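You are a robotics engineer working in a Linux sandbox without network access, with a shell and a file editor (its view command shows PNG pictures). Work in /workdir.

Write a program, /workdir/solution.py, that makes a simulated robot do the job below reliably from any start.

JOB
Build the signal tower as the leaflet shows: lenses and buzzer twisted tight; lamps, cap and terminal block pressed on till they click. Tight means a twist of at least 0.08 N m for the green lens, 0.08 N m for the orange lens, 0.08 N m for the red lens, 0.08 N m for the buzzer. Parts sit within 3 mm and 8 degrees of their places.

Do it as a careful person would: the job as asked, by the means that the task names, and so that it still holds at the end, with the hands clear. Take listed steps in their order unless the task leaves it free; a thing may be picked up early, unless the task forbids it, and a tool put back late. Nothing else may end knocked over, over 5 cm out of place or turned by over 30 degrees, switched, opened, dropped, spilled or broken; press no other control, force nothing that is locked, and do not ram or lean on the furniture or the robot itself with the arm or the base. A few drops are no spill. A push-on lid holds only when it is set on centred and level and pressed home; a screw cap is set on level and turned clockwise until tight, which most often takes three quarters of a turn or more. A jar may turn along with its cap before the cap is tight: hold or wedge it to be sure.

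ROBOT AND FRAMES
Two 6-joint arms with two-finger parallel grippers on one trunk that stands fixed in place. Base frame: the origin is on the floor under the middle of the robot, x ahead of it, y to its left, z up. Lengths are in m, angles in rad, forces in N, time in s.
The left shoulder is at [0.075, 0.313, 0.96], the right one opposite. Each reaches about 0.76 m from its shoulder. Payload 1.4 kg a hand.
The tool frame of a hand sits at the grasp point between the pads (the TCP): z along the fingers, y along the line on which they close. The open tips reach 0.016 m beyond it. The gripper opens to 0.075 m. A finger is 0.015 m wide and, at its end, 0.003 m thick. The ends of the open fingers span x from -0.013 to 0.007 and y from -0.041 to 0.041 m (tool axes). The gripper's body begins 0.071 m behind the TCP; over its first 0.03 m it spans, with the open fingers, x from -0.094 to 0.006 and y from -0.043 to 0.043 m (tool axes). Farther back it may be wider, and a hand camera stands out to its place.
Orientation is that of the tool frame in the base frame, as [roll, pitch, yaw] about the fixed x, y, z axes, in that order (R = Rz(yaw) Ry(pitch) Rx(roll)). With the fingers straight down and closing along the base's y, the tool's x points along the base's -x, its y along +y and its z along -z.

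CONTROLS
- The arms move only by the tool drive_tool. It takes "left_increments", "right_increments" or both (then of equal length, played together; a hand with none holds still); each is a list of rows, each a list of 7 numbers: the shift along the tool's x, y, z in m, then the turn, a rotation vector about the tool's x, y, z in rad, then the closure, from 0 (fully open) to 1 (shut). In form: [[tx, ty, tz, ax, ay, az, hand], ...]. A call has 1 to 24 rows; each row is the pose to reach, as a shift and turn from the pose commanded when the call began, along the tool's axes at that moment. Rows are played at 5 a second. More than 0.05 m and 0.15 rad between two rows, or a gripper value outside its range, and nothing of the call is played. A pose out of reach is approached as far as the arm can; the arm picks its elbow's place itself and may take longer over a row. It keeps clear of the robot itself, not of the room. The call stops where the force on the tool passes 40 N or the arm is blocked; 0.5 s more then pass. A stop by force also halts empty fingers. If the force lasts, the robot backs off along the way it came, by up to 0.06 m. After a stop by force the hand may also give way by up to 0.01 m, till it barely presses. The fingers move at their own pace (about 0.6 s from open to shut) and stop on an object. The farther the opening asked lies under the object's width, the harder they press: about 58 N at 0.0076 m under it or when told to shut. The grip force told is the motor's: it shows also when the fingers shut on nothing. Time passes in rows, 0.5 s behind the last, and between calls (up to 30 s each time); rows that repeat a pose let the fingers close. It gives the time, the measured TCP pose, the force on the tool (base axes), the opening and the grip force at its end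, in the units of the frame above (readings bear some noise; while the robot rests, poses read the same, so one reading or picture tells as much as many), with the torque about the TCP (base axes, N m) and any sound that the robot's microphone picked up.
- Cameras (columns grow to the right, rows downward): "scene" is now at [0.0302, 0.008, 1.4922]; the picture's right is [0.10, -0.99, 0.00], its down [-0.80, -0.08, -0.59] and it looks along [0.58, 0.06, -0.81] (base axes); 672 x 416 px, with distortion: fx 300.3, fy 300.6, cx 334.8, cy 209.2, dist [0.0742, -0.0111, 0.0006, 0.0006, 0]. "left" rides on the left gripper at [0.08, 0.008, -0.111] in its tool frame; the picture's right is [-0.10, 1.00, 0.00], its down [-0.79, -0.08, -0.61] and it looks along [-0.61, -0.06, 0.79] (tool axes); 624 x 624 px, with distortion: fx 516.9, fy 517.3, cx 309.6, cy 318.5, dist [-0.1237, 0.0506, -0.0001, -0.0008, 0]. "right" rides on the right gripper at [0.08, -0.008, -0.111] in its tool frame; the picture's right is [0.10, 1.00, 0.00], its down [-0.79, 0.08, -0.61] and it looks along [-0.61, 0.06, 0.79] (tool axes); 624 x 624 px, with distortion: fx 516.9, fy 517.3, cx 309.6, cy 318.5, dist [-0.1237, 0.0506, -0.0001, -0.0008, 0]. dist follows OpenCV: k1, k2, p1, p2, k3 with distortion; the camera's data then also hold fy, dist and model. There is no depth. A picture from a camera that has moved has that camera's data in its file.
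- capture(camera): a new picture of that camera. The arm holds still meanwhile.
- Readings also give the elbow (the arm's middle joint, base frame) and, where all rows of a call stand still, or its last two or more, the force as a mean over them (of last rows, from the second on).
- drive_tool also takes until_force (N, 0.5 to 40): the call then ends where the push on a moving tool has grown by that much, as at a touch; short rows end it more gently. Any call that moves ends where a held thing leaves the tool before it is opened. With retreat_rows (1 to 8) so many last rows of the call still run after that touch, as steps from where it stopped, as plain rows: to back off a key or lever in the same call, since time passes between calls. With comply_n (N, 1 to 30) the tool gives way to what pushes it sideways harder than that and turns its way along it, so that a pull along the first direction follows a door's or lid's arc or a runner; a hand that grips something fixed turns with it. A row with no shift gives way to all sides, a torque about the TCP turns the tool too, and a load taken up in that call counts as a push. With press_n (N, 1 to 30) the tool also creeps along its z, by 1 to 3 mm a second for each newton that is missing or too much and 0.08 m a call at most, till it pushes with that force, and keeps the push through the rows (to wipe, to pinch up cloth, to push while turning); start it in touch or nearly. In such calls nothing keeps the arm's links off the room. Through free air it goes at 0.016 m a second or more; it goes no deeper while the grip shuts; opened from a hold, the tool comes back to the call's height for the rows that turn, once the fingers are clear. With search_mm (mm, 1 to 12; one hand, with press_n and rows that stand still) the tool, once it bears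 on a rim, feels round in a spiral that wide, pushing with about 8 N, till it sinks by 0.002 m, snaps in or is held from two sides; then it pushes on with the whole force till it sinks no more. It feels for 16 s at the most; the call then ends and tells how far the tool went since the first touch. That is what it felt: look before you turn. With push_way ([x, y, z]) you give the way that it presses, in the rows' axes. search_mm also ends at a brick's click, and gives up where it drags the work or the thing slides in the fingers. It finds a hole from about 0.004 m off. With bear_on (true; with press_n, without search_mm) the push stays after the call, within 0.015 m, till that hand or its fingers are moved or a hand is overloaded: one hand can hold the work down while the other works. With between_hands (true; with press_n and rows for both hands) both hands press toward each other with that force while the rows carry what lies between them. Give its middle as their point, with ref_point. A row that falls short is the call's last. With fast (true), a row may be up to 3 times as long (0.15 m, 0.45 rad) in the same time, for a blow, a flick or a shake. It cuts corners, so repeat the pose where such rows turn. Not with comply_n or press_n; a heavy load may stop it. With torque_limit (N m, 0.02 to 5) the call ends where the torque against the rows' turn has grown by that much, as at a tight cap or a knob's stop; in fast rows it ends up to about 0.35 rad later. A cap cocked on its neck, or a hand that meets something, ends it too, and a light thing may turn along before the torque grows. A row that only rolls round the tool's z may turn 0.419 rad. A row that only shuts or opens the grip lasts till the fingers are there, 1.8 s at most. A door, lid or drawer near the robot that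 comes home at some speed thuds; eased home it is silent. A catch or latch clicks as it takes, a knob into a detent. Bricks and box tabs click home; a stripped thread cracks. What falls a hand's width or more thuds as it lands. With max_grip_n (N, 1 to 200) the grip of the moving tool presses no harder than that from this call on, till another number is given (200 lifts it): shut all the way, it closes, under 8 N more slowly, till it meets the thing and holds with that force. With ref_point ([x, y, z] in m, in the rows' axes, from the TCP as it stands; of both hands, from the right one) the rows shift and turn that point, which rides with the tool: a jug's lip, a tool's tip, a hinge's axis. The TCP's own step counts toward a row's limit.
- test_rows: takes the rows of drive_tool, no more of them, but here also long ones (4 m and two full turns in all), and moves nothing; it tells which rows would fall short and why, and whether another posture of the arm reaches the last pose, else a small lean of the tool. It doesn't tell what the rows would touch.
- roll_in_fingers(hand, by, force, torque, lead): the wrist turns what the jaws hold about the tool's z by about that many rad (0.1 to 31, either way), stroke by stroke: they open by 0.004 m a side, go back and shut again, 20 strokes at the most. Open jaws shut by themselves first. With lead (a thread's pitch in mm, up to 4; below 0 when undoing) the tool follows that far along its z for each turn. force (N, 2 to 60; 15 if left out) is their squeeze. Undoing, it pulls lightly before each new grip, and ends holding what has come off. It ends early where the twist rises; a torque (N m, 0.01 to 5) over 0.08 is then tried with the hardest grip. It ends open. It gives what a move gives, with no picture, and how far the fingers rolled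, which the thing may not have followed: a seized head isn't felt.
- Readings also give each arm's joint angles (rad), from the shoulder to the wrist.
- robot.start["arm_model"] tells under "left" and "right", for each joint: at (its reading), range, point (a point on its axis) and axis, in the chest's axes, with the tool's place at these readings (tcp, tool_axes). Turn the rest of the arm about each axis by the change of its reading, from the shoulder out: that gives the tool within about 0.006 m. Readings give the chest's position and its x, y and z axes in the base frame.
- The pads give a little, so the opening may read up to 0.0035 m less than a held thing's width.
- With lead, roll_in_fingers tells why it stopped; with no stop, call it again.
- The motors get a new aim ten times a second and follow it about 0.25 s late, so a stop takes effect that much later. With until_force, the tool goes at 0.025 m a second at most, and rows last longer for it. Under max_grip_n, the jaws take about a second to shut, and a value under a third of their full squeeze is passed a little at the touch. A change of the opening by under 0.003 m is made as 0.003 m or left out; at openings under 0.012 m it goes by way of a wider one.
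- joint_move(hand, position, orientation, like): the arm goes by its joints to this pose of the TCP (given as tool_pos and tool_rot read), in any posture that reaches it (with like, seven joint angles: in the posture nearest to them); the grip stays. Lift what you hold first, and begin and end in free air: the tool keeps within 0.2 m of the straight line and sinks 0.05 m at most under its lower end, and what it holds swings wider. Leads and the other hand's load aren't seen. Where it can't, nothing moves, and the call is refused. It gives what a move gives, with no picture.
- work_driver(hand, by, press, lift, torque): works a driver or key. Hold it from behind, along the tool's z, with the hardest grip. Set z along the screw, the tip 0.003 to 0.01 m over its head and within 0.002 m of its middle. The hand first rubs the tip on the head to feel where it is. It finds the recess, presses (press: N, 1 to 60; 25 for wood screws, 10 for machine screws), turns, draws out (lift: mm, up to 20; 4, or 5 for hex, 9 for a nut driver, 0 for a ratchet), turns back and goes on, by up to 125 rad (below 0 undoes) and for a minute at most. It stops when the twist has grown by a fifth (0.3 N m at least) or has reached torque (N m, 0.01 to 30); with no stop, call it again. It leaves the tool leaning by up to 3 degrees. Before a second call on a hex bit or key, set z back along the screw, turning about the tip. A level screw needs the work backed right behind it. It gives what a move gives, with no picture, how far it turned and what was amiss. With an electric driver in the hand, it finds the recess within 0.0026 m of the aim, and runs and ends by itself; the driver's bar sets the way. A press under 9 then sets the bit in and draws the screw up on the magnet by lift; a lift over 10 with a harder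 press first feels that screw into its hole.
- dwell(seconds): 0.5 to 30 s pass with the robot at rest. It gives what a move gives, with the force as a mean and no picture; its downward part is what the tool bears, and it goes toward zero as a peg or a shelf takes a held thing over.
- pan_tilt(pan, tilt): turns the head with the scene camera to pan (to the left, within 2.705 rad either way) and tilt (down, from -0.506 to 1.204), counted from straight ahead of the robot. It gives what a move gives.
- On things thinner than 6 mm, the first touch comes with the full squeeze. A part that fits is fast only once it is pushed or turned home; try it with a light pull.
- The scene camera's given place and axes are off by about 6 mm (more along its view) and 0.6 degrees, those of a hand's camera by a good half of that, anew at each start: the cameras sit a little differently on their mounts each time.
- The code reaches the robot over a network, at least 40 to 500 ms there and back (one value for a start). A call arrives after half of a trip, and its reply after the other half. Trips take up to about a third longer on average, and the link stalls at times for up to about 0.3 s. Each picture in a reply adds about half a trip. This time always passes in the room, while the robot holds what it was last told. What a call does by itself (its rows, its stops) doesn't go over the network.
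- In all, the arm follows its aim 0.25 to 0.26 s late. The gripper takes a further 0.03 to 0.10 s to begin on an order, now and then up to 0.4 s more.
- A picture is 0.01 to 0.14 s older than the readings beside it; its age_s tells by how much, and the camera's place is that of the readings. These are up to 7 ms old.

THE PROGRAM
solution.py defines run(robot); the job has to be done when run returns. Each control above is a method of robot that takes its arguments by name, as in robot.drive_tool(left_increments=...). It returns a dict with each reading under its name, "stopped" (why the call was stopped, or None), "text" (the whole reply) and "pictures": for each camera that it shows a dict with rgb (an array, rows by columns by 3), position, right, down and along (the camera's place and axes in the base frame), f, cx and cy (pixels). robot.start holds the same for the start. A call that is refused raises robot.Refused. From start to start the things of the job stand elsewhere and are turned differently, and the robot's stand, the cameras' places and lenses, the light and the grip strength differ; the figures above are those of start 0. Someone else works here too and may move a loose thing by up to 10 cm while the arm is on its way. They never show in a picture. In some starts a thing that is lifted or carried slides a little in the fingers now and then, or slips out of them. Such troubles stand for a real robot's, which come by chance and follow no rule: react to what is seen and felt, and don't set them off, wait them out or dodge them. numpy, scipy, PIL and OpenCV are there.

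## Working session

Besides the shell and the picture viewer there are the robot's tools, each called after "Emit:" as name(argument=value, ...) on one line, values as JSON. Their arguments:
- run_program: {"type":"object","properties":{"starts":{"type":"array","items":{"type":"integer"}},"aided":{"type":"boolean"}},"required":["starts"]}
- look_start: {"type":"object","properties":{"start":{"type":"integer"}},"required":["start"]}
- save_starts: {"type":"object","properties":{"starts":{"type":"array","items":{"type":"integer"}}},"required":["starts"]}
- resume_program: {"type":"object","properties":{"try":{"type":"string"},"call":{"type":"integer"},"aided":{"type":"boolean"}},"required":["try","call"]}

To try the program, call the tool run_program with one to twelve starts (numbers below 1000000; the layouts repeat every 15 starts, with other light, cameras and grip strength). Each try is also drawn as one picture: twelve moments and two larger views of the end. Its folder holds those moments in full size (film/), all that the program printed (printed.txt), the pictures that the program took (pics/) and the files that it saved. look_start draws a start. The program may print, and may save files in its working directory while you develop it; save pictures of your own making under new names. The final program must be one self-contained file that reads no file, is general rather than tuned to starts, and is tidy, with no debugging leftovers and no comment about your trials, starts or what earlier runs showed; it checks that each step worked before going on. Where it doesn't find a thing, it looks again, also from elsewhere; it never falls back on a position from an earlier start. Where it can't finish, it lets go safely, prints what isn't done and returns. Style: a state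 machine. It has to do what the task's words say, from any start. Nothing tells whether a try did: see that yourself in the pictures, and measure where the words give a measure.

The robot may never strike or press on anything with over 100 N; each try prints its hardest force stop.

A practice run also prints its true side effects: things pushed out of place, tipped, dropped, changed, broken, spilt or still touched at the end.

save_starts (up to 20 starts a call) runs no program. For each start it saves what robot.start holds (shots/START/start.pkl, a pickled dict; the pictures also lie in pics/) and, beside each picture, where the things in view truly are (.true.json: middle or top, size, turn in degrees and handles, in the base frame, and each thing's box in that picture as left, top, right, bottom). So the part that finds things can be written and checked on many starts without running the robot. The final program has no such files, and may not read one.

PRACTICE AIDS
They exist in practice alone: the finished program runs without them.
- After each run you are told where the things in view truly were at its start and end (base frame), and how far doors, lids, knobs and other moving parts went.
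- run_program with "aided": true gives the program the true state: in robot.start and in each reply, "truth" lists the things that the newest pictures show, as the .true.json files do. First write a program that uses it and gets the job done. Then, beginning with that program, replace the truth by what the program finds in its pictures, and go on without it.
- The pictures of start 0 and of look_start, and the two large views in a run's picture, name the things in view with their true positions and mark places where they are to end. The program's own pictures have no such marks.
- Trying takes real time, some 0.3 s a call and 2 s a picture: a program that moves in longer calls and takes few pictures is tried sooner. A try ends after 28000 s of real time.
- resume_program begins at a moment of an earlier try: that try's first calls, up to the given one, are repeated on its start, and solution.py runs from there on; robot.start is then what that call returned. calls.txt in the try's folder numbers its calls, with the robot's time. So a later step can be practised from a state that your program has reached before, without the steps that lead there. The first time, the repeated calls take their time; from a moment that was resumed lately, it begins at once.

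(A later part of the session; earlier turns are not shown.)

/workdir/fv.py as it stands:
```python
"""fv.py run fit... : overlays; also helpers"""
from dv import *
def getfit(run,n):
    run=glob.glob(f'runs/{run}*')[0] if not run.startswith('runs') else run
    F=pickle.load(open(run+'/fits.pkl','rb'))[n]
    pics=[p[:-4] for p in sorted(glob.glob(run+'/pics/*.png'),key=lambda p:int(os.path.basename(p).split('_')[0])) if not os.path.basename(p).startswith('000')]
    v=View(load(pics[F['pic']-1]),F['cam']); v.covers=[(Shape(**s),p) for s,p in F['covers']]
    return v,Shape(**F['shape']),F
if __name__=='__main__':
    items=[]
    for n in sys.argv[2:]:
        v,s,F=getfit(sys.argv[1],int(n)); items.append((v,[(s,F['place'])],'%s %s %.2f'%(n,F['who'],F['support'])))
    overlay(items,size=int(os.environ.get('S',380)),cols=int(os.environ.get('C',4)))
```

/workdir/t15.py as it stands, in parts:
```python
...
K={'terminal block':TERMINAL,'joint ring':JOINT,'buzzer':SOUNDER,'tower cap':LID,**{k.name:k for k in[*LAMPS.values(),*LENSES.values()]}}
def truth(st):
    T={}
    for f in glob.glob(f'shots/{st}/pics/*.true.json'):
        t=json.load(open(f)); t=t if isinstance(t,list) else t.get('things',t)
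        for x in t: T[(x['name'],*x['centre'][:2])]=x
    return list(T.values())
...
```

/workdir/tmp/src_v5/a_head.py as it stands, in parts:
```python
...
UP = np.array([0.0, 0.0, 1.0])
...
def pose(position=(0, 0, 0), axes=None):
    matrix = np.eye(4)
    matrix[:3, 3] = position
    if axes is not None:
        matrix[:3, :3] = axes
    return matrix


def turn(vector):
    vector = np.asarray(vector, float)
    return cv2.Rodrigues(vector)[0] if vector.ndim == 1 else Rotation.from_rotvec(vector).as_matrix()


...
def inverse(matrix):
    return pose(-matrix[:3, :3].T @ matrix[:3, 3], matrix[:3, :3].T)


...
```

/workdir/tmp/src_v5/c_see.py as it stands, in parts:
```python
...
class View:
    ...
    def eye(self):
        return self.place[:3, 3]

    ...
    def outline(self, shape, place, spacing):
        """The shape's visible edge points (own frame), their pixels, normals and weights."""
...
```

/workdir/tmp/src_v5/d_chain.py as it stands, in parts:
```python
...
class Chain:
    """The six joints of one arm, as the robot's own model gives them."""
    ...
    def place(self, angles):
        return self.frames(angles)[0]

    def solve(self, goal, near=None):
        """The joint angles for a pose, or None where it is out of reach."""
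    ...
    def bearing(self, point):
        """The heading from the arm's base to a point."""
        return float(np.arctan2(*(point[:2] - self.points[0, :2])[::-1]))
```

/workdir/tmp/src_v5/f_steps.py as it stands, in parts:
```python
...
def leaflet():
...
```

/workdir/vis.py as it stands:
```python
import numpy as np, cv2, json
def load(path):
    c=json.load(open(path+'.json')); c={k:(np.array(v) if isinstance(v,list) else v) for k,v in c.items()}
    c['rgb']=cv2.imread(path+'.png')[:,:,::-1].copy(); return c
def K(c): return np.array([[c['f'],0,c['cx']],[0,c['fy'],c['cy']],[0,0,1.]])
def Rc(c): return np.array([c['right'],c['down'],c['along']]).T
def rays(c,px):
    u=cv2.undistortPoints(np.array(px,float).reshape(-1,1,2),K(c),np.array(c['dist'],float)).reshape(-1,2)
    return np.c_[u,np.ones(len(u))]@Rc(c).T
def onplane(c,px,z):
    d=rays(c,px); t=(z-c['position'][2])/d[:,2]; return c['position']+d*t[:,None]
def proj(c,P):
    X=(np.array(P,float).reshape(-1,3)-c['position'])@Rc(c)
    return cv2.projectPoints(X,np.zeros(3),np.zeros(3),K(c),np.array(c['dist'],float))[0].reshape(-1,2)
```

View /workdir/tmp/a.png

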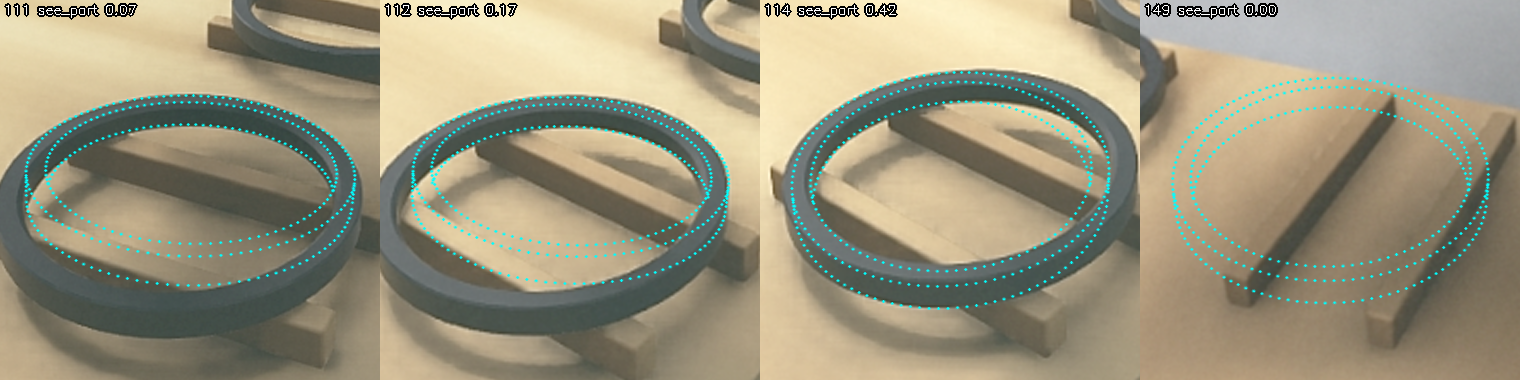

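```bash
cd /workdir && cat > t41.py <<'E'
from fv import *
ims=[]
for n in map(int,sys.argv[2:]):
    v,s,F=getfit(sys.argv[1],n); im=v.rgb.copy()
    for P,c in((F['guess'],(255,0,255)),(F['place'],(0,255,255))):
        for p in v.outline(s,P,0.002)[1]: cv2.circle(im,tuple(int(x) for x in p),1,c,-1)
    ims.append(im)
cv2.imwrite('tmp/a.png',np.hstack(ims)[...,::-1])
E
python3 t41.py 028_start74 111 112; tail -4 runs/028_start74/dev.txt
```

```text
  fit 184 check [0.6 0.1 -0.0|-0.1 0.0 -0.0] sup 0.94 sc 0.73 n 289 0.4s
left off [-0.5, -0.2, 0.2, 3.1, -0.5, -1.7] gain [-1.1, 1.3, -0.5, -1.2, -0.8, -0.6] play 0.00151
right off [1.3, -0.6, -0.7, 7.8, 1.7, -1.7] gain [1.7, -0.9, -2.0, 0.7, 0.4, 1.1] play 0.00184
END done 13
```

View /workdir/tmp/a.png

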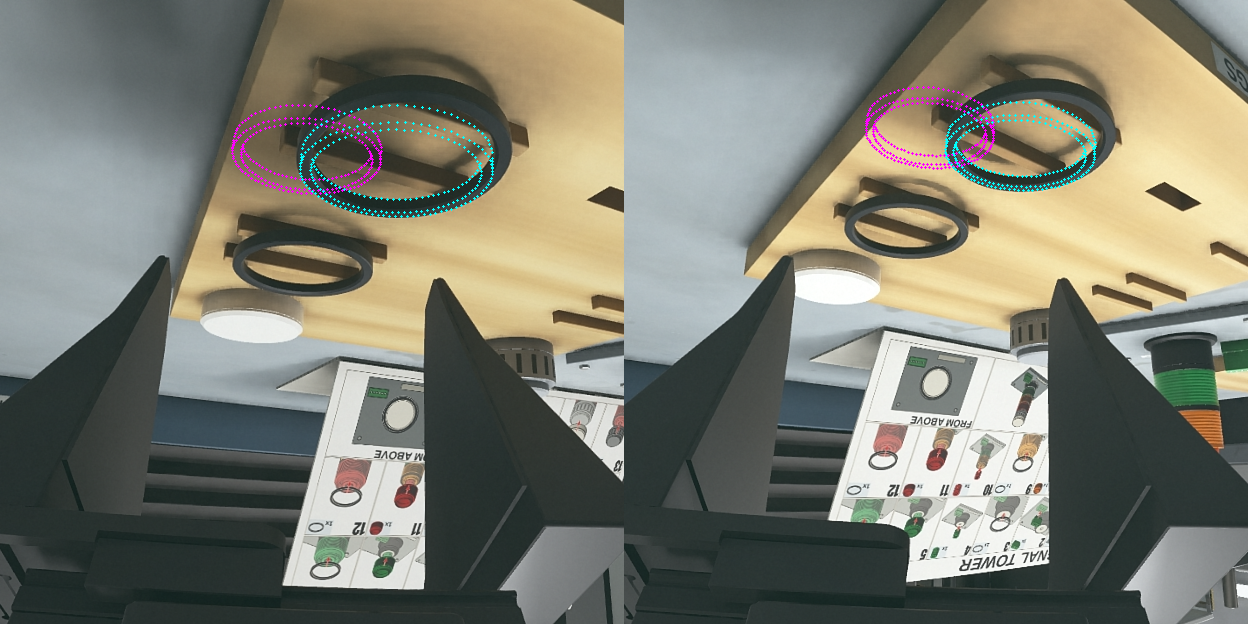

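```bash
cd /workdir && sed -n '1,22p' runs/028_start74/dev.txt | cut -c1-150; grep -n REJECT runs/028_start74/dev.txt; python3 - <<'E'
import pickle,numpy as np
JL,ch=pickle.load(open('runs/028_start74/joints.pkl','rb'))
for j in JL:
    if j['side']=='right' and j['call']<370: print(j['call'],j['st'][-4:],np.round(j['m1'],2),np.round(j['cmd'][-1]-j['m1'],3))
print(ch['right']['low'],ch['right']['high'])
E
grep -h "^right off\|^left off" runs/02[38]_start{59,74,14,29,44}/dev.txt runs/0*_start14/dev.txt 2>/dev/null
```

```text
## start 0 terminal block call 0 foot [0.0 0.0]
## survey 0 terminal block call 4 foot [0.0 0.0]
  scene pic 1
## calibrate 0 terminal block call 6 foot [492.4 165.4]
  fit 0 find_fingers [0.6 0.9 -4.7|0.0 -0.1 0.0] sup 0.93 sc 0.82 n 228 0.7s
  fit 1 see_tower [0.1 -11.8 5.7|-1.1 -3.0 0.0] sup 0.96 sc 0.71 n 326 1.2s
  fit 2 see_tower [-0.3 -0.2 1.5|0.1 -0.3 -0.0] sup 0.96 sc 0.70 n 388 1.2s
  fit 3 see_tower [-0.1 -0.8 0.1|-0.4 0.1 -0.0] sup 0.96 sc 0.68 n 391 1.2s
  fit 4 see_tower [0.1 0.2 0.2|0.0 -0.1 0.0] sup 0.94 sc 0.69 n 393 0.7s
## calibrate 0 terminal block call 18 foot [490.4 162.8]
  fit 5 find_fingers [1.8 -0.6 5.0|0.0 -0.2 -0.0] sup 0.93 sc 0.78 n 228 0.4s
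  fit 6 see_tower [-1.4 26.7 27.6|7.1 -3.5 -0.0] sup 0.96 sc 0.76 n 312 1.1s
  fit 7 see_tower [-3.8 -1.8 -2.0|-0.0 0.4 0.0] sup 0.89 sc 0.72 n 390 1.3s
  fit 8 see_tower [-1.0 -2.5 -0.9|-0.4 -0.3 0.0] sup 0.94 sc 0.73 n 386 1.4s
  fit 9 see_tower [0.4 0.5 -0.5|0.2 -0.1 -0.0] sup 0.91 sc 0.70 n 393 0.7s
## choose 0 terminal block call 30 foot [489.9 162.7]
  plan left 0.35 -0.966 -0.218 part [340.0 -105.0 778.0] 0
## approach 0 terminal block call 30 foot [489.9 162.7]
  fit 10 see_part [0.0 -4.2 0.5|-1.7 -0.2 -88.7] sup 0.99 sc 0.59 n 120 3.5s
  fit 11 see_part [-2.3 1.4 2.0|1.7 0.6 -0.1] sup 0.97 sc 0.61 n 148 0.5s
  plan left 0.35 -1.55 -0.343 part [339.6 -107.0 778.7] -1.55
## take 0 terminal block call 36 foot [489.9 162.7]
4 ['run', 'g', 'start', 'set_opening'] [-0.12 -0.08  1.49  1.38  1.57 -0.01] [-0.004 -0.001 -0.    -0.002  0.001 -0.003]
20 ['calibrate', 'travel', 'move', 'glide'] [0.82 1.1  0.65 0.89 1.57 0.  ] [ 0.001 -0.003  0.003 -0.003 -0.    -0.001]
23 ['calibrate', 'travel', 'move', 'glide'] [ 0.79  1.09  0.78  0.62  1.32 -0.41] [-0.001 -0.001 -0.006 -0.    -0.004 -0.003]
25 ['calibrate', 'travel', 'move', 'glide'] [0.9  1.08 0.8  0.62 1.79 0.51] [ 0.004  0.001 -0.012  0.007  0.005  0.005]
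27 ['calibrate', 'travel', 'move', 'glide'] [0.85 1.08 0.8  0.6  1.56 0.04] [-0.004  0.003  0.006 -0.002 -0.01  -0.002]
29 ['withdraw', 'travel', 'move', 'glide'] [0.85 1.07 0.76 0.65 1.56 0.04] [ 0.001 -0.003 -0.008  0.005 -0.    -0.002]
335 ['go_over', 'travel', 'move', 'glide'] [ 0.27 -0.02  2.65 -0.2   1.53  0.02] [0.001 0.003 0.001 0.001 0.    0.003]
337 ['go_over', 'travel', 'move', 'glide'] [ 0.11 -0.18  2.65 -0.    1.27 -0.3 ] [ 0.001  0.008 -0.001 -0.     0.002 -0.001]
339 ['withdraw', 'travel', 'move', 'glide'] [ 0.11 -0.28  2.54  0.21  1.27 -0.3 ] [-0.    -0.007 -0.001  0.     0.002  0.001]
344 ['go_over', 'travel', 'move', 'glide'] [ 0.28 -0.02  2.65 -0.2   1.53  0.02] [-0.    -0.     0.004 -0.001 -0.001 -0.001]
346 ['go_over', 'travel', 'move', 'glide'] [ 0.11 -0.18  2.65 -0.    1.27 -0.3 ] [-0.     0.005  0.    -0.003 -0.     0.002]
348 ['withdraw', 'travel', 'move', 'glide'] [ 0.11 -0.28  2.53  0.21  1.27 -0.3 ] [-0.001 -0.004 -0.003 -0.003 -0.002  0.   ]
353 ['go_over', 'travel', 'move', 'glide'] [ 0.42 -0.22  2.77 -0.08  1.78  0.32] [ 0.002  0.023  0.023 -0.039  0.002  0.   ]
356 ['go_over', 'travel', 'move', 'glide'] [ 0.55 -0.22  2.75 -0.12  1.9   0.46] [ 0.007  0.079  0.076 -0.144  0.008  0.006]
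358 ['run', 'g', 'take', 'set_opening'] [ 0.55 -0.27  2.68 -0.    1.9   0.46] [ 0.002  0.046  0.075 -0.115  0.001  0.003]
359 ['take', 'travel', 'move', 'glide'] [ 0.53 -0.13  2.75 -0.22  1.9   0.46] [ 0.008  0.093  0.073 -0.156  0.01   0.007]
361 ['settle', 'settle', 'move', 'glide'] [ 0.54 -0.06  2.79 -0.33  1.91  0.47] [ 0.004  0.113  0.069 -0.177  0.006 -0.001]
362 ['settle', 'settle', 'move', 'glide'] [ 0.54 -0.04  2.81 -0.36  1.91  0.47] [ 0.009  0.159  0.083 -0.229  0.006  0.002]
363 ['settle', 'settle', 'move', 'glide'] [ 0.54 -0.04  2.81 -0.36  1.91  0.47] [ 0.012  0.148  0.096 -0.23   0.008  0.004]
364 ['settle', 'settle', 'move', 'glide'] [ 0.54 -0.04  2.81 -0.36  1.91  0.47] [ 0.015  0.137  0.11  -0.232  0.009  0.007]
365 ['settle', 'settle', 'move', 'glide'] [ 0.53 -0.04  2.81 -0.37  1.91  0.47] [ 0.015  0.13   0.112 -0.229  0.011  0.008]
366 ['g', 'take', 'take_hold', 'grip'] [ 0.52 -0.09  2.69 -0.21  1.9   0.46] [ 0.013  0.055  0.121 -0.165  0.01   0.01 ]
367 ['g', 'take', 'take_hold', 'grip'] [ 0.51 -0.11  2.55 -0.06  1.89  0.45] [ 0.011  0.017  0.135 -0.143  0.007  0.007]
368 ['g', 'take', 'take_hold', 'grip'] [ 0.5  -0.11  2.42  0.06  1.88  0.45] [ 0.01  -0.001  0.133 -0.125  0.007  0.004]
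369 ['g', 'take', 'take_hold', 'grip'] [ 0.49 -0.09  2.28  0.17  1.88  0.44] [ 0.008 -0.02   0.144 -0.107  0.004  0.006]
[-2.58309 -1.53589  0.03491 -1.53589  0.03491 -2.05949] [3.01942 2.05949 3.05433 1.53589 3.10669 2.05949]
left off [-0.5, -0.2, 0.2, 3.1, -0.5, -1.7] gain [-1.1, 1.3, -0.5, -1.2, -0.8, -0.6] play 0.00151
right off [1.3, -0.6, -0.7, 7.8, 1.7, -1.7] gain [1.7, -0.9, -2.0, 0.7, 0.4, 1.1] play 0.00184
left off [0.4, -0.1, 0.0, 3.2, -0.5, -1.9] gain [-0.6, 1.5, -0.0, -0.5, -0.5, -0.1] play 0.00131
right off [0.3, 0.6, 0.2, 5.9, 2.0, -1.2] gain [-0.5, -1.0, -1.0, 0.5, -0.6, 1.1] play 0.00173
```

```bash
cd /workdir && cat t40.py; grep -n "fit 15[1-4]\|plan right\|fit 16[0-9]\|fit 17[0-9]\|REJECT" runs/028_start74/dev.txt | sed -n '5,40p' | cut -c1-130; ls -d runs/*_start{14,29,44,59,74,13,28,43,58,73} 2>/dev/null
```

```text
# height doubt after a simulated calibration
from t15 import *
for st in map(int,sys.argv[1:]):
    b=builder(st); out=[]
    for arm in b.arms:
        arm.expect(b.foot[:3,3],0.008); bearing=arm.chain.bearing(b.foot[:3,3])
        for swing,rise in ((0,0.055),(0.45,0.025),(-0.45,0.025),(0,0.02)):
            arm.motors=arm.chain.solve(arm.eased(backed(grasp_pose(b.foot[:3,3],0,bearing+swing,0.5),rise,0.8*rise))); arm.learn(b.foot,FOOT.top)
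    for i in (0,1,2,3):
        b.done=i
        if not b.waiting.get(b.step.kind): continue
        b.choose(); out.append('%d %s p%.2f %.1f'%(i,b.arm.side[0],b.plan.pitch,1e3*b.arm.height_doubt(backed(b.part_grasp(),0.04,0.035))))
    print(st,*out,sep=' | ')
432:  fit 151 see_part [5.4 -1.4 1.1|-0.4 0.6 -0.0] sup 0.87 sc 0.67 n 315 1.0s
433:  fit 152 approach [-0.0 -0.3 -0.4|0.7 0.7 91.8] sup 0.84 sc 0.52 n 167 1.6s
434:  fit 153 see_part [-1.7 -1.0 -0.2|-0.2 0.6 0.0] sup 0.88 sc 0.63 n 357 0.4s
437:  fit 154 see_part [-0.2 0.6 -1.6|0.1 0.7 0.0] sup 0.86 sc 0.60 n 403 0.5s
449:  fit 160 see_tower [0.0 -0.2 1.5|0.3 -0.0 -0.0] sup 0.83 sc 0.60 n 991 1.6s
455:  fit 161 check [-0.1 0.1 1.2|0.2 0.1 0.0] sup 0.87 sc 0.62 n 1168 1.7s
456:  fit 162 check [0.1 -0.1 -0.1|0.1 0.3 0.0] sup 0.96 sc 0.55 n 150 0.0s
460:  fit 163 see_part [0.8 1.6 -1.3|-0.2 0.4 0.0] sup 0.93 sc 0.57 n 350 0.8s
463:  fit 164 see_part [-0.3 0.2 -1.8|-0.2 0.3 0.0] sup 0.84 sc 0.53 n 466 0.6s
467:  fit 165 see_held [0.6 0.1 0.6|-0.1 0.4 0.0] sup 0.78 sc 0.60 n 450 0.3s
468:  fit 166 see_held [0.6 0.1 0.6|-0.2 0.4 0.0] sup 0.77 sc 0.60 n 450 0.6s
469:  fit 167 see_tower [-0.3 0.5 0.7|0.1 0.1 -0.0] sup 0.84 sc 0.60 n 1020 2.6s
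473:  fit 168 see_held [-0.1 0.0 0.1|0.0 0.0 -0.0] sup 0.80 sc 0.61 n 436 0.4s
474:  fit 169 see_held [-0.1 0.0 0.1|0.0 0.1 -0.0] sup 0.80 sc 0.61 n 447 0.6s
475:  fit 170 see_tower [-0.3 -0.5 0.4|0.1 0.2 -0.0] sup 0.87 sc 0.65 n 1111 1.5s
488:  fit 171 check [0.3 -0.1 0.9|-0.1 -0.1 0.0] sup 0.90 sc 0.63 n 419 0.4s
490:  plan right 0.85 0.24 0.819 part [510.0 -190.0 774.0] 0
492:  fit 172 see_part [23.6 -1.5 3.7|0.3 -2.2 0.0] sup 0.95 sc 0.69 n 239 0.8s
493:  fit 173 see_part [-0.3 -1.4 -1.6|0.0 -1.3 0.0] sup 0.91 sc 0.61 n 293 0.4s
494:  plan right 0.85 0.226 0.819 part [530.1 -192.6 773.3] -0.00609
496:  fit 174 see_part [-0.2 -0.1 -0.5|0.0 -1.2 0.0] sup 0.94 sc 0.63 n 324 0.4s
500:  fit 175 see_held [0.2 0.5 0.2|0.7 -0.9 0.0] sup 0.99 sc 0.80 n 288 0.4s
501:  fit 176 see_held [0.3 0.5 0.1|0.7 -0.9 0.0] sup 0.99 sc 0.80 n 296 0.5s
502:  fit 177 see_tower [-4.4 -5.0 -2.1|-0.7 0.2 0.0] sup 0.73 sc 0.54 n 733 4.6s
506:  fit 178 see_held [0.0 0.0 -0.0|0.1 0.0 -0.0] sup 0.94 sc 0.76 n 288 0.4s
507:  fit 179 see_held [0.0 0.0 -0.0|0.1 0.0 -0.0] sup 0.95 sc 0.77 n 288 0.5s
runs/006_start13
runs/007_start13
runs/018_start13
runs/018_start14
runs/023_start58
runs/024_start58
runs/028_start73
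runs/028_start74
```

```bash
cd /workdir && cat dv.py | head -30; ls runs/028_start74 runs/028_start74/pics | head -24; ls shots; head -c 600 runs/028_start74/pics/000_right.json
```

```text
"""dev helpers around the sources"""
import os
os.environ["OPENBLAS_NUM_THREADS"]="1"
import glob,pickle,json,sys,time
for _f in sorted(glob.glob('/workdir/src/*.py')): exec(compile(open(_f).read(),_f,'exec'))
np.set_printoptions(precision=2,suppress=True,linewidth=170)
from vis import load
def overlay(items,out='tmp/a.png',size=380,cols=5,gamma=0.7):
    """items: (view,[(shape,place)],label)"""
    ims=[]
    for v,things,label in items:
        px=[v.outline(s,p,1.5*MM)[1] for s,p in things]; allp=np.vstack(px+[v.project(things[0][1][:3,3])[None]])
        im=(255*(v.rgb[:,:,::-1]/255.)**gamma).astype('u1'); c=(allp.min(0)+allp.max(0))/2; h=np.ptp(allp,axis=0).max()/2+15; k=size/2/h
        if v.rgb.shape[0]==v.rgb.shape[1]: k=-k
        M=np.array([[k,0,size/2-k*c[0]],[0,k,size/2-k*c[1]]]); im=cv2.warpAffine(im,M,(size,size),flags=cv2.INTER_CUBIC)
        for p,col in zip(px,[(255,255,0),(255,0,255),(0,255,255)]*3):
            for q in p@M[:,:2].T+M[:,2]: cv2.circle(im,(int(q[0]*16),int(q[1]*16)),13,col,-1,cv2.LINE_AA,4)
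        cv2.putText(im,label,(3,14),0,0.45,(0,0,0),3); cv2.putText(im,label,(3,14),0,0.45,(255,255,255),1); ims.append(im)
    while len(ims)%cols and len(ims)>cols: ims.append(ims[0]*0)
    cv2.imwrite(out,np.vstack([np.hstack(ims[i:i+cols]) for i in range(0,len(ims),cols)]))
def show(d): return '%s mm %s deg'%(np.round(d[:3]*1e3,1),np.round(np.degrees(d[3:]),1))
runs/028_start74:
calls.txt
dev.txt
film
film.png
fits.pkl
joints.pkl
pics
printed.txt
solution.py

runs/028_start74/pics:
000_left.json
000_left.png
000_right.json
000_right.png
000_scene.json
000_scene.png
007_scene.json
007_scene.png
011_left.json
011_left.png
012_left.json
012_left.png
0
1
10
11
12
13
14
2
3
4
5
6
7
8
9
{"position": [0.1901, -0.0513, 1.0761], "right": [-0.0907, 0.9959, 0.004], "down": [0.7891, 0.0694, 0.6103], "along": [0.6075, 0.0585, -0.7921], "f": 516.9, "cx": 309.6, "cy": 318.5, "fy": 517.3, "dist": [-0.1237, 0.0506, -0.0001, -0.0008, 0], "model": "radial", "age_s": 0.077}
```

```bash
cd /workdir && cat > t42.py <<'E'
# sightings per run and arm
from dv import *
from t15 import truth
class R: pass
def sightings(run):
    Fs=pickle.load(open(run+'/fits.pkl','rb')); JL,ch=pickle.load(open(run+'/joints.pkl','rb'))
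    pics=[p[:-4] for p in sorted(glob.glob(run+'/pics/*.png'),key=lambda p:int(os.path.basename(p).split('_')[0])) if not os.path.basename(p).startswith('000')]
    out={'left':[],'right':[]}; mount={}; chains={}
    for s in out:
        c=chains[s]=Chain.__new__(Chain); vars(c).update(ch[s])
    for F in Fs:
        s=F['side']; call=int(os.path.basename(pics[F['pic']-1]).split('_')[0])
        m=[j for j in JL if j['side']==s and j['call']<call]
        if not m: continue
        m=m[-1]['m1']
        if F['who']=='find_fingers' and F['support']>0.7: mount[s]=inverse(F['place'])@F['cam']
        if F['who'] in('see_tower','see_part') and F['support']>0.6 and s in mount:
            out[s].append(dict(n=F['n'],who=F['who'],step=F['step'],m=m,seen=mount[s]@inverse(F['cam'])@F['place'],guess=F['guess'],place=F['place'],sup=F['support'],args=F['args']))
    return out,chains
if __name__=='__main__':
    S,C=sightings(sys.argv[1]); s=sys.argv[2]; steps=leaflet()
    for x in S[s]:
        raw=C[s].place(x['m'])@x['seen']; lev=x['guess'][2,3] if x['who']=='see_tower' else steps[x['step']].kind.top
        b=C[s].bearing(raw[:3,3]); t=turn(-UP*b)@raw[:3,2]
        print(x['n'],x['who'],x['step'],x['m'].round(2),'raw xy',(raw[:2,3]*1e3).round(0),'dz %.1f'%((raw[2,3]-lev)*1e3),'tilt out %.1f side %.1f'%tuple(np.degrees(t[:2])),'| est dz %.1f'%((x['place'][2,3]-lev)*1e3))
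E
python3 t42.py runs/028_start74 right; python3 t42.py runs/018_start14 right | head -24
```

```text
6 see_tower 0 [0.85 1.08 0.8  0.6  1.56 0.04] raw xy [502. 234.] dz 29.5 tilt out -17.2 side -3.2 | est dz 27.6
7 see_tower 0 [0.85 1.07 0.76 0.65 1.56 0.04] raw xy [480. 189.] dz 34.4 tilt out -5.7 side -4.2 | est dz -2.0
8 see_tower 0 [0.85 1.07 0.76 0.65 1.56 0.04] raw xy [484. 186.] dz 35.6 tilt out -5.6 side 0.6 | est dz -0.9
9 see_tower 0 [0.85 1.07 0.76 0.65 1.56 0.04] raw xy [482. 185.] dz 35.2 tilt out -7.1 side -2.3 | est dz -0.5
115 see_part 7 [ 0.48 -0.02  1.95  0.39  1.88  0.43] raw xy [ 482. -112.] dz 191.3 tilt out -13.6 side -3.5 | est dz 34.7
117 see_part 7 [ 0.48 -0.02  1.95  0.39  1.88  0.43] raw xy [ 463. -134.] dz 172.3 tilt out -10.5 side -3.6 | est dz 2.4
118 see_part 7 [ 0.48 -0.02  1.95  0.39  1.88  0.43] raw xy [ 450. -136.] dz 182.4 tilt out -10.1 side -3.4 | est dz 1.3
172 see_part 12 [0.86 0.67 1.06 0.46 1.59 0.08] raw xy [512. 204.] dz 197.2 tilt out -7.7 side -2.2 | est dz 3.7
173 see_part 12 [0.86 0.67 1.06 0.46 1.59 0.08] raw xy [479. 181.] dz 201.8 tilt out -6.9 side -2.4 | est dz -1.3
174 see_part 12 [0.86 0.67 1.06 0.46 1.59 0.08] raw xy [466. 167.] dz 216.1 tilt out -7.0 side -2.3 | est dz -1.2
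177 see_tower 12 [0.86 0.67 1.06 0.46 1.59 0.08] raw xy [462. 164.] dz 51.4 tilt out -5.6 side -2.2 | est dz -2.1
180 see_tower 12 [0.86 0.67 1.06 0.46 1.59 0.08] raw xy [466. 168.] dz 63.4 tilt out -7.2 side -2.2 | est dz -0.5
183 see_tower 12 [0.86 0.67 1.06 0.46 1.59 0.08] raw xy [466. 167.] dz 65.3 tilt out -7.0 side -2.3 | est dz -0.0
6 see_tower 0 [0.9  1.1  0.78 0.62 1.78 0.5 ] raw xy [516. 234.] dz 22.9 tilt out -19.0 side -1.1 | est dz 23.8
7 see_tower 0 [0.85 1.07 0.78 0.63 1.56 0.05] raw xy [483. 188.] dz 26.9 tilt out -6.6 side -4.1 | est dz -1.0
8 see_tower 0 [0.85 1.07 0.78 0.63 1.56 0.05] raw xy [482. 183.] dz 34.9 tilt out -5.5 side 0.4 | est dz 1.5
9 see_tower 0 [0.85 1.07 0.78 0.63 1.56 0.05] raw xy [483. 185.] dz 32.8 tilt out -8.5 side -2.2 | est dz 0.1
104 see_part 7 [ 0.27 -0.28  2.47  0.13  1.55  0.03] raw xy [ 418. -188.] dz 129.2 tilt out -6.0 side -1.9 | est dz 21.1
156 see_part 12 [0.85 0.66 1.08 0.44 1.56 0.05] raw xy [482. 189.] dz 196.7 tilt out -6.0 side -2.3 | est dz 0.3
157 see_part 12 [0.85 0.66 1.08 0.44 1.56 0.05] raw xy [466. 168.] dz 217.2 tilt out -6.4 side -2.2 | est dz -1.0
160 see_tower 12 [0.85 0.66 1.08 0.44 1.56 0.05] raw xy [461. 164.] dz 55.0 tilt out -6.6 side -2.2 | est dz 1.3
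163 see_tower 12 [0.85 0.66 1.08 0.44 1.56 0.05] raw xy [464. 166.] dz 61.7 tilt out -6.2 side -2.2 | est dz 0.2
166 see_tower 12 [0.85 0.66 1.08 0.44 1.56 0.05] raw xy [465. 167.] dz 64.1 tilt out -6.6 side -2.2 | est dz -0.1
```

```bash
cd /workdir && python3 - <<'E'
s=open('t42.py').read()
s=s.replace("call=int(os.path.basename(pics[F['pic']-1]).split('_')[0])","call=caps[F['pic']-1]")
s=s.replace("    out={'left'","    caps=[int(l.split()[0]) for l in open(run+'/calls.txt') if 'capture' in l]\n    out={'left'")
open('t42.py','w').write(s)
E
python3 t42.py runs/028_start74 right; python3 t42.py runs/018_start14 right | head -24
```

```text
6 see_tower 0 [0.82 1.1  0.65 0.89 1.57 0.  ] raw xy [488. 190.] dz 27.6 tilt out -7.6 side -2.1 | est dz 27.6
7 see_tower 0 [ 0.79  1.09  0.78  0.62  1.32 -0.41] raw xy [485. 184.] dz 23.8 tilt out -6.8 side -2.1 | est dz -2.0
8 see_tower 0 [0.9  1.08 0.8  0.62 1.79 0.51] raw xy [481. 187.] dz 21.9 tilt out -7.5 side -2.3 | est dz -0.9
9 see_tower 0 [0.85 1.08 0.8  0.6  1.56 0.04] raw xy [483. 185.] dz 22.3 tilt out -7.2 side -2.3 | est dz -0.5
115 see_part 7 [ 0.42 -0.22  2.77 -0.08  1.78  0.32] raw xy [ 345. -184.] dz 18.3 tilt out -3.8 side -3.9 | est dz 34.7
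117 see_part 7 [ 0.55 -0.22  2.75 -0.12  1.9   0.46] raw xy [ 337. -180.] dz 18.5 tilt out -6.1 side -3.1 | est dz 2.4
118 see_part 7 [ 0.53 -0.13  2.75 -0.22  1.9   0.46] raw xy [ 336. -182.] dz 17.7 tilt out -6.2 side -3.0 | est dz 1.3
172 see_part 12 [ 0.27  0.16  2.54 -0.48  1.58  0.08] raw xy [ 502. -186.] dz 28.6 tilt out -6.3 side -2.4 | est dz 3.7
173 see_part 12 [ 0.25  0.31  2.41 -0.53  1.57  0.06] raw xy [ 502. -187.] dz 24.6 tilt out -6.5 side -2.2 | est dz -1.3
174 see_part 12 [ 0.24  0.42  2.35 -0.57  1.57  0.06] raw xy [ 500. -189.] dz 22.5 tilt out -6.5 side -2.2 | est dz -1.2
177 see_tower 12 [0.85 0.75 1.03 0.39 1.59 0.08] raw xy [476. 178.] dz 29.3 tilt out -6.8 side -2.2 | est dz -2.1
180 see_tower 12 [0.85 0.73 1.09 0.38 1.59 0.08] raw xy [478. 176.] dz 28.7 tilt out -7.0 side -2.3 | est dz -0.5
183 see_tower 12 [0.85 0.74 1.1  0.36 1.59 0.08] raw xy [476. 177.] dz 28.9 tilt out -7.1 side -2.4 | est dz -0.0
6 see_tower 0 [0.81 1.06 0.73 0.85 1.57 0.  ] raw xy [486. 189.] dz 23.8 tilt out -7.7 side -2.0 | est dz 23.8
7 see_tower 0 [ 0.79  1.12  0.71  0.69  1.32 -0.4 ] raw xy [486. 185.] dz 22.3 tilt out -6.8 side -2.4 | est dz -1.0
8 see_tower 0 [0.9  1.1  0.78 0.62 1.78 0.5 ] raw xy [481. 187.] dz 21.8 tilt out -7.4 side -2.1 | est dz 1.5
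9 see_tower 0 [0.85 1.14 0.68 0.69 1.55 0.05] raw xy [485. 187.] dz 22.5 tilt out -7.3 side -2.3 | est dz 0.1
104 see_part 7 [ 0.27  0.08  2.72 -0.48  1.55  0.03] raw xy [ 417. -188.] dz 23.3 tilt out -6.4 side -1.9 | est dz 21.1
156 see_part 12 [ 0.24  0.26  2.47 -0.56  1.55  0.03] raw xy [ 501. -187.] dz 26.3 tilt out -6.5 side -2.2 | est dz 0.3
157 see_part 12 [ 0.24  0.41  2.38 -0.61  1.55  0.04] raw xy [ 500. -188.] dz 22.8 tilt out -6.5 side -2.1 | est dz -1.0
160 see_tower 12 [0.85 0.76 1.02 0.4  1.57 0.05] raw xy [476. 179.] dz 28.7 tilt out -6.7 side -2.2 | est dz 1.3
163 see_tower 12 [0.85 0.72 1.11 0.34 1.56 0.05] raw xy [475. 178.] dz 29.2 tilt out -6.8 side -2.3 | est dz 0.2
166 see_tower 12 [0.85 0.72 1.12 0.34 1.56 0.05] raw xy [476. 176.] dz 28.9 tilt out -6.9 side -2.3 | est dz -0.1
```

```bash
cd /workdir && cat > t43.py <<'E'
from t42 import *
D=[]
for run in sorted(glob.glob('runs/*')):
    if int(run[5:8])<18 or int(run[5:8]) in(21,25,26,27) or not os.path.exists(run+'/joints.pkl'): continue
    st=int(run.split('start')[1])
    try: S,C=sightings(run)
    except Exception as e: print(run,e); continue
    steps=leaflet()
    for s in S:
        for x in S[s]: x['lev']=x['guess'][2,3] if x['who']=='see_tower' else steps[x['step']].kind.top
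        D.append(dict(run=run,lay=st%15,side=s,chain=vars(C[s]),S=S[s]))
pickle.dump(D,open('tmp/sight.pkl','wb'))
for lay in range(15):
  for s in('left','right'):
    rows=[]
    for d in D:
        if d['lay']==lay and d['side']==s:
            c=Chain.__new__(Chain); vars(c).update(d['chain'])
            for x in d['S']:
                if x['who']=='see_tower' and x['step']>2: continue
                tool=c.place(x['m']); raw=tool@x['seen']; b=c.bearing(raw[:3,3]); t=turn(-UP*b)@raw[:3,2]
                rows.append([np.linalg.norm((tool[:3,3]-c.points[0])[:2]),(raw[2,3]-x['lev'])*1e3,*np.degrees(t[:2])])
    r=np.array(rows); r=r[abs(r[:,1])<60]
    print(lay,s[0],len(r),' | '.join('%5.1f %4.1f %4.1f'%tuple(np.median(r[k,1:],0)) if k.sum() else ' '*15 for k in[(r[:,0]>a)&(r[:,0]<=a+0.08) for a in(0.26,0.34,0.42,0.5,0.58)]))
E
python3 t43.py
```

```text
0 l 133                 |  -2.0 -0.0  0.8 |   0.7 -0.8  0.8 |   1.2 -0.5  1.0 |   5.5 -1.3  1.1
0 r 62                 |  -3.3  0.1  0.5 |  -2.4  0.3  0.1 |  -1.0 -0.2 -0.2 |  -0.3 -0.2 -0.3
1 l 95  -1.0 -0.2 -1.1 |  -0.0 -1.1 -1.2 |   2.4 -1.4 -0.4 |   3.2 -1.9 -0.4 |   9.0 -1.9  0.7
1 r 94 -12.3  4.3  3.5 | -14.3  4.6  4.3 | -11.6  5.4  4.7 | -13.6  4.6  3.4 |  -9.9  4.0  3.7
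2 l 55   0.4 -1.0  1.3 |   1.4 -1.9  1.1 |   3.6 -2.1  1.7 |   4.0 -2.7  1.5 |                
2 r 85  -1.0 -0.1  0.5 |  -0.8 -0.4  0.3 |   0.3 -0.6  0.8 |   2.6 -0.7 -0.1 |                
3 l 76                 |  -6.9  2.4 -0.1 |  -5.8  1.8 -0.2 |  -3.4  1.1  0.1 |  -4.8  1.5  0.1
3 r 115  -4.6  1.2  1.2 |  -4.3  1.1  1.7 |  -3.6  0.8  1.3 |  -1.0  0.2  0.6 |  -0.4  1.0  0.8
4 l 88  -5.8  2.0  0.7 |  -4.1  1.5  0.6 |  -3.2  1.3  0.6 |  -3.0  1.1  0.3 |                
4 r 128   6.1 -2.7 -1.2 |   6.4 -2.8 -1.4 |   7.5 -2.9 -1.2 |  10.4 -3.7 -1.7 |  11.3 -3.7 -1.5
5 l 132  -7.2  2.8 -0.1 |  -5.5  2.4  0.6 |  -3.9  2.0  0.6 |  -3.1  2.0  0.8 |  -2.9  1.7  1.1
5 r 12                 |                 |                 |                 |  10.6 -2.8 -1.1
6 l 75   0.0 -0.5  0.4 |  -0.1 -0.7  0.2 |   1.2 -1.5  0.4 |   3.3 -2.0  0.9 |                
6 r 115  -7.0  2.0 -3.5 |  -6.7  1.9 -3.2 |  -5.8  1.7 -3.3 |  -3.7  1.5 -3.6 |  -1.5  0.8 -3.3
7 l 62                 |   4.0 -2.3  1.5 |   5.2 -3.3  1.4 |   7.3 -3.9  1.7 |                
7 r 89  14.8 -4.7  0.5 |   9.2 -4.8  0.5 |   9.9 -4.7  0.3 |  10.7 -5.4 -0.1 |                
8 l 83   0.7 -0.9  1.2 |   1.8 -1.8  1.3 |   3.0 -2.2  1.7 |                 |                
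8 r 112  -7.5  3.1  1.9 |  -7.3  2.8  1.9 |  -7.0  2.7  1.8 |  -3.5  2.0  1.2 |                
9 l 61   0.7 -0.5  1.3 |   1.1 -1.4  1.5 |   2.7 -1.6  1.6 |   3.7 -2.4  2.0 |                
9 r 98   5.0 -3.4  1.5 |   5.5 -3.4  1.4 |   8.6 -4.1  1.0 |  11.2 -4.4  0.6 |                
10 l 127  -4.4  2.1  0.1 |  -3.1  1.2  0.9 |  -2.0  1.1  1.1 |   0.3  1.0  1.4 |                
10 r 20 -11.4  4.3 -1.1 | -16.8  4.0 -2.2 | -13.6  3.9 -2.0 |  -5.3  3.0 -1.6 |                
11 l 72                 |  -7.2  2.8  0.8 |  -5.3  2.2  0.9 |  -5.8  2.0  1.7 |  -5.4  2.0  1.6
11 r 56  -1.5 -0.3 -0.7 |  -1.1 -0.3 -0.3 |  -0.0 -0.4 -0.4 |   0.0 -0.3 -0.6 |   2.4 -1.0 -1.3
12 l 55                 |   2.9 -2.6  0.9 |   4.4 -2.7  1.1 |   4.8 -2.8  1.2 |   6.9 -2.8  1.3
12 r 90  -9.3  2.5  0.6 |  -7.3  2.3  0.7 |  -7.5  2.3  0.3 |  -2.2  1.5 -0.2 |  -5.6  1.9  0.5
13 l 59  -6.9  1.7  0.4 |  -5.6  1.8  0.7 |  -5.7  1.3  0.5 |  -2.4  0.7  0.8 |                
13 r 107  26.0 -6.8  1.9 |  20.6 -6.7  2.0 |  20.1 -6.8  2.1 |  21.3 -7.2  1.7 |  19.3 -7.5  1.4
14 l 86   2.2 -1.8 -0.4 |   4.7 -3.0  0.1 |   4.9 -2.9  0.2 |   9.7 -3.2  0.9 |  12.1 -3.1  1.1
14 r 17  18.4 -6.1 -3.0 |  27.4 -6.4 -2.3 |  22.8 -6.5 -2.2 |  23.8 -7.7 -2.0 |  22.3 -7.3 -2.3
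```

```bash
cd /workdir && cat > t44.py <<'E'
from t42 import *
from t15 import K
D=pickle.load(open('tmp/sight.pkl','rb')); steps=leaflet()
TR={l:truth(l) for l in range(15)}
G={}
for d in D:
    c=Chain.__new__(Chain); vars(c).update(d['chain'])
    for x in d['S']:
        kind=steps[x['step']].kind
        ts=[np.array(t['centre'][:2]) for t in TR[d['lay']] if (t['name']=='tower foot' if x['who']=='see_tower' else K.get(t['name']) is kind)]
        if not ts or x['sup']<0.7: continue
        p=min(ts,key=lambda t:np.linalg.norm(t-x['place'][:2,3]))
        if np.linalg.norm(p-x['place'][:2,3])>0.032 or abs(x['place'][2,3]-x['lev'])>0.04: continue
        G.setdefault((d['lay'],d['side']),[]).append(dict(x,c=c,true=np.r_[p,x['lev']],run=d['run'],wide=x['who']=='see_tower' or kind.width>0.05))
def miss(e,x,mid=Chain.MIDDLE):
    a=x['m']+e[:6]+e[6:12]*(x['m']-mid); th=pose(e[13:16])@x['c'].place(a)@x['seen']
    return np.r_[th[:3,3]-x['true'],th[:2,2]]
L={}
for k,xs in G.items():
    out=[]
    e0=np.zeros(16)
    for x in xs:
        m=miss(e0,x); J=np.array([(miss(e0+s,x)-m)/1e-6 for s in np.eye(16)*1e-6]).T
        out.append(dict(run=x['run'],n=x['n'],who=x['who'],step=x['step'],m=x['m'],r=m,J=J,wide=x['wide'],args=x['args']))
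    L[k]=(vars(xs[0]['c']),out)
pickle.dump(L,open('tmp/lin.pkl','wb'))
for k in sorted(L):
    xs=L[k][1]; P=np.diag(1/np.square([0.03]*3+[0.1]*3+[0.02]*6+[0.001]+[0.05]*3)); w=[np.array([1/0.002]*2+[1/0.001]+[1/(0.008 if x['wide'] else 0.03)]*2) for x in xs]
    e=np.zeros(16)
    for it in range(4):
        ww=[wi/np.sqrt(1+((x['r']+x['J']@e)*wi/2)**2*(it>0)) for x,wi in zip(xs,w)]
        A=np.vstack([x['J']*wi[:,None] for x,wi in zip(xs,ww)]); b=np.concatenate([x['r']*wi for x,wi in zip(xs,ww)])
        e=-np.linalg.solve(A.T@A+P,A.T@b)
    res=np.array([x['r']+x['J']@e for x in xs])
    print('%2d'%k[0],k[1][0],'%3d'%len(xs),np.degrees(e[:6]).round(1),(e[6:12]*100).round(1),(e[13:]*1e3).round(0),'res',(np.median(abs(res),0)*1e3).round(1))
E
python3 t44.py
```

```text
 0 l 137 [ 0.5  0.1  0.8 -0.2  1.4  0.5] [-0.6  1.   0.  -0.5 -1.6 -0.7] [2. 0. 5.] res [0.4 0.7 0.3 3.9 3.4]
 0 r  61 [ 0.5 -0.5  1.5 -1.2  1.7  2.5] [ 0.3  0.3 -0.3  0.3  0.3  0.9] [ 1. -1.  4.] res [0.6 0.6 0.3 4.4 3.1]
 1 l 166 [-0.5 -0.6  1.1  1.3 -1.6 -2.8] [-0.3  2.5 -0.  -1.2 -0.9  0.5] [7. 0. 0.] res [0.7 0.7 0.4 5.8 4. ]
 1 r 124 [-0.5 -0.1  0.4 -4.7 -1.4  4.2] [-0.8 -0.4 -1.  -0.3 -0.8  0.1] [-21.  -3.   4.] res [0.7 0.5 0.4 2.7 3.2]
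 2 l  95 [ 0.1 -0.4  0.8  2.  -0.1 -4.9] [-0.4  2.   0.  -0.8 -0.5  0.2] [ 9. -2.  0.] res [0.7 0.6 0.4 4.6 4. ]
 2 r 121 [ 0.2 -0.8  1.8 -0.4  1.3  2.9] [ 0.1  0.4 -1.1 -0.6  1.1 -1.6] [4. 0. 2.] res [0.6 0.6 0.3 3.2 3.1]
 3 l  96 [-0.2 -0.9  1.8 -2.5 -0.6 -1.4] [-0.   1.1 -0.5 -0.1 -0.7  0.4] [-5. -0.  3.] res [0.5 0.6 0.3 5.4 4.1]
 3 r 129 [ 0.1 -0.8  1.9 -1.7 -0.2  1.7] [-0.6  0.3 -1.1 -1.1 -0.3  1.2] [-1. -2.  3.] res [0.6 0.6 0.4 3.6 4.8]
 4 l 126 [ 0.3  0.   0.2 -1.   1.6  2. ] [-0.7 -0.4 -1.  -2.3 -0.8  0.7] [-6. -2.  3.] res [0.7 0.4 0.4 4.1 3. ]
 4 r 174 [ 0.4 -0.9  2.2  2.   1.  -1.4] [ 0.   0.7 -1.  -0.3 -0.9  0.5] [15.  2. -0.] res [0.8 0.5 0.2 2.2 2.9]
 5 l 197 [ 0.2 -1.3  1.6 -2.   0.2 -0.7] [ 0.2  1.7 -0.4 -1.4 -1.4  1.2] [-5.  0. -0.] res [0.5 0.7 0.5 6.  2.9]
 5 r  12 [-0.2  0.4  0.3  1.9  0.6 -0.9] [-1.   0.9  0.2  0.1  0.6  0.8] [3. 5. 4.] res [0.8 0.6 0.3 1.3 2.1]
 6 l 119 [ 0.6 -0.6  1.6  0.8  1.2  0.5] [-0.4  1.7 -0.2 -0.5 -0.8 -0.5] [8. 0. 2.] res [0.6 0.7 0.5 6.  7.3]
 6 r 160 [ 0.8 -0.2  0.3 -1.7  3.2 -1.4] [-0.5  0.4 -0.5 -0.9 -0.8  0.5] [-9.  6.  2.] res [0.4 0.6 0.4 2.7 2.1]
 7 l 103 [ 0.  -0.   0.9  2.7  1.2 -1.6] [-0.4  1.  -0.4 -0.2 -0.4  0.2] [14. -5.  3.] res [0.4 0.7 0.4 6.3 4.9]
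 7 r 128 [ 0.1 -1.3  1.4  5.1 -0.3 -0.7] [-1.   0.  -1.3 -1.4 -1.9 -2. ] [21.  1. -4.] res [0.5 0.7 0.5 3.8 4.9]
 8 l 132 [ 0.6 -0.1 -0.2  2.7  2.3  0.8] [-0.5  1.7 -0.  -1.3  0.1  0.6] [ 7. -3. -2.] res [0.6 0.5 0.3 4.8 5.7]
 8 r 156 [-0.1 -0.4  1.2 -3.3 -0.8  1.9] [-0.8  0.4 -0.7 -0.5 -0.4  0.4] [-11.  -2.   5.] res [0.5 0.6 0.3 2.9 3.2]
 9 l  84 [ 0.2 -0.6  1.7  0.8  0.7 -2.6] [-0.1  1.2 -0.4 -0.9 -0.5  0.2] [ 9. -2.  3.] res [0.7 0.7 0.3 4.  6.2]
 9 r 134 [-0.  -0.7  1.8  2.9 -0.8  0.9] [-0.8  1.  -0.7 -0.4 -2.  -0.3] [17. -2.  0.] res [0.8 0.8 0.5 4.5 5.3]
10 l 190 [ 0.3 -0.2  1.  -1.6  0.8 -0.7] [-0.2  1.4 -0.2 -0.7 -1.2  0.8] [-4. -1.  3.] res [0.6 0.6 0.3 5.6 2.1]
10 r  29 [ 0.2  0.6  1.  -5.3 -0.  -3.3] [-0.5 -0.7 -0.9  0.2  0.1  0.9] [-18.   1.  10.] res [0.8 0.5 0.4 2.7 3. ]
11 l  86 [ 0.7 -1.1  1.3 -2.5  2.4  0.7] [-0.4  1.6  0.2  0.3 -0.6  1.4] [-7. -3.  1.] res [0.4 0.6 0.5 3.1 2.9]
11 r  66 [ 0.3 -0.2  1.2 -0.4  1.8  0.6] [-0.3 -0.4 -0.8 -0.2 -1.   0.5] [0. 2. 4.] res [0.7 0.7 0.4 2.3 3.5]
12 l  98 [-0.2  0.5  0.3  2.1  0.3 -3.3] [-1.  -1.1 -0.7 -1.  -0.8  0.2] [ 8. -5.  4.] res [0.5 0.5 0.7 4.6 3.8]
12 r 123 [ 0.3 -0.9  2.6 -3.6  0.5  0.9] [-0.   0.3 -1.2 -0.3 -2.3  0.1] [-5. -1.  5.] res [0.8 0.6 0.5 3.4 4.4]
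13 l  95 [ 0.  -0.8  1.7 -2.1  0.2 -1.3] [-0.1  1.4 -0.1  0.6  0.1  1.2] [-3. -2.  3.] res [0.5 0.7 0.3 4.2 4. ]
13 r 146 [-0.1 -1.   1.5  6.6 -1.7  0.7] [-1.3 -0.1 -1.3 -1.3 -0.6  1.4] [28. -5. -4.] res [0.8 0.8 0.5 2.1 4.2]
14 l 125 [-0.1 -0.8  1.4  2.7 -0.3 -1.3] [ 0.   1.8 -0.4 -1.1 -1.1 -0.4] [15.  0. -1.] res [0.6 0.7 0.6 5.3 3.2]
14 r  21 [ 0.4  0.5  0.2  6.3  1.9 -1.3] [-0.9 -1.1 -0.7  1.3 -0.1  1.7] [20.  5. -1.] res [0.9 0.8 0.3 3.5 1.7]
```

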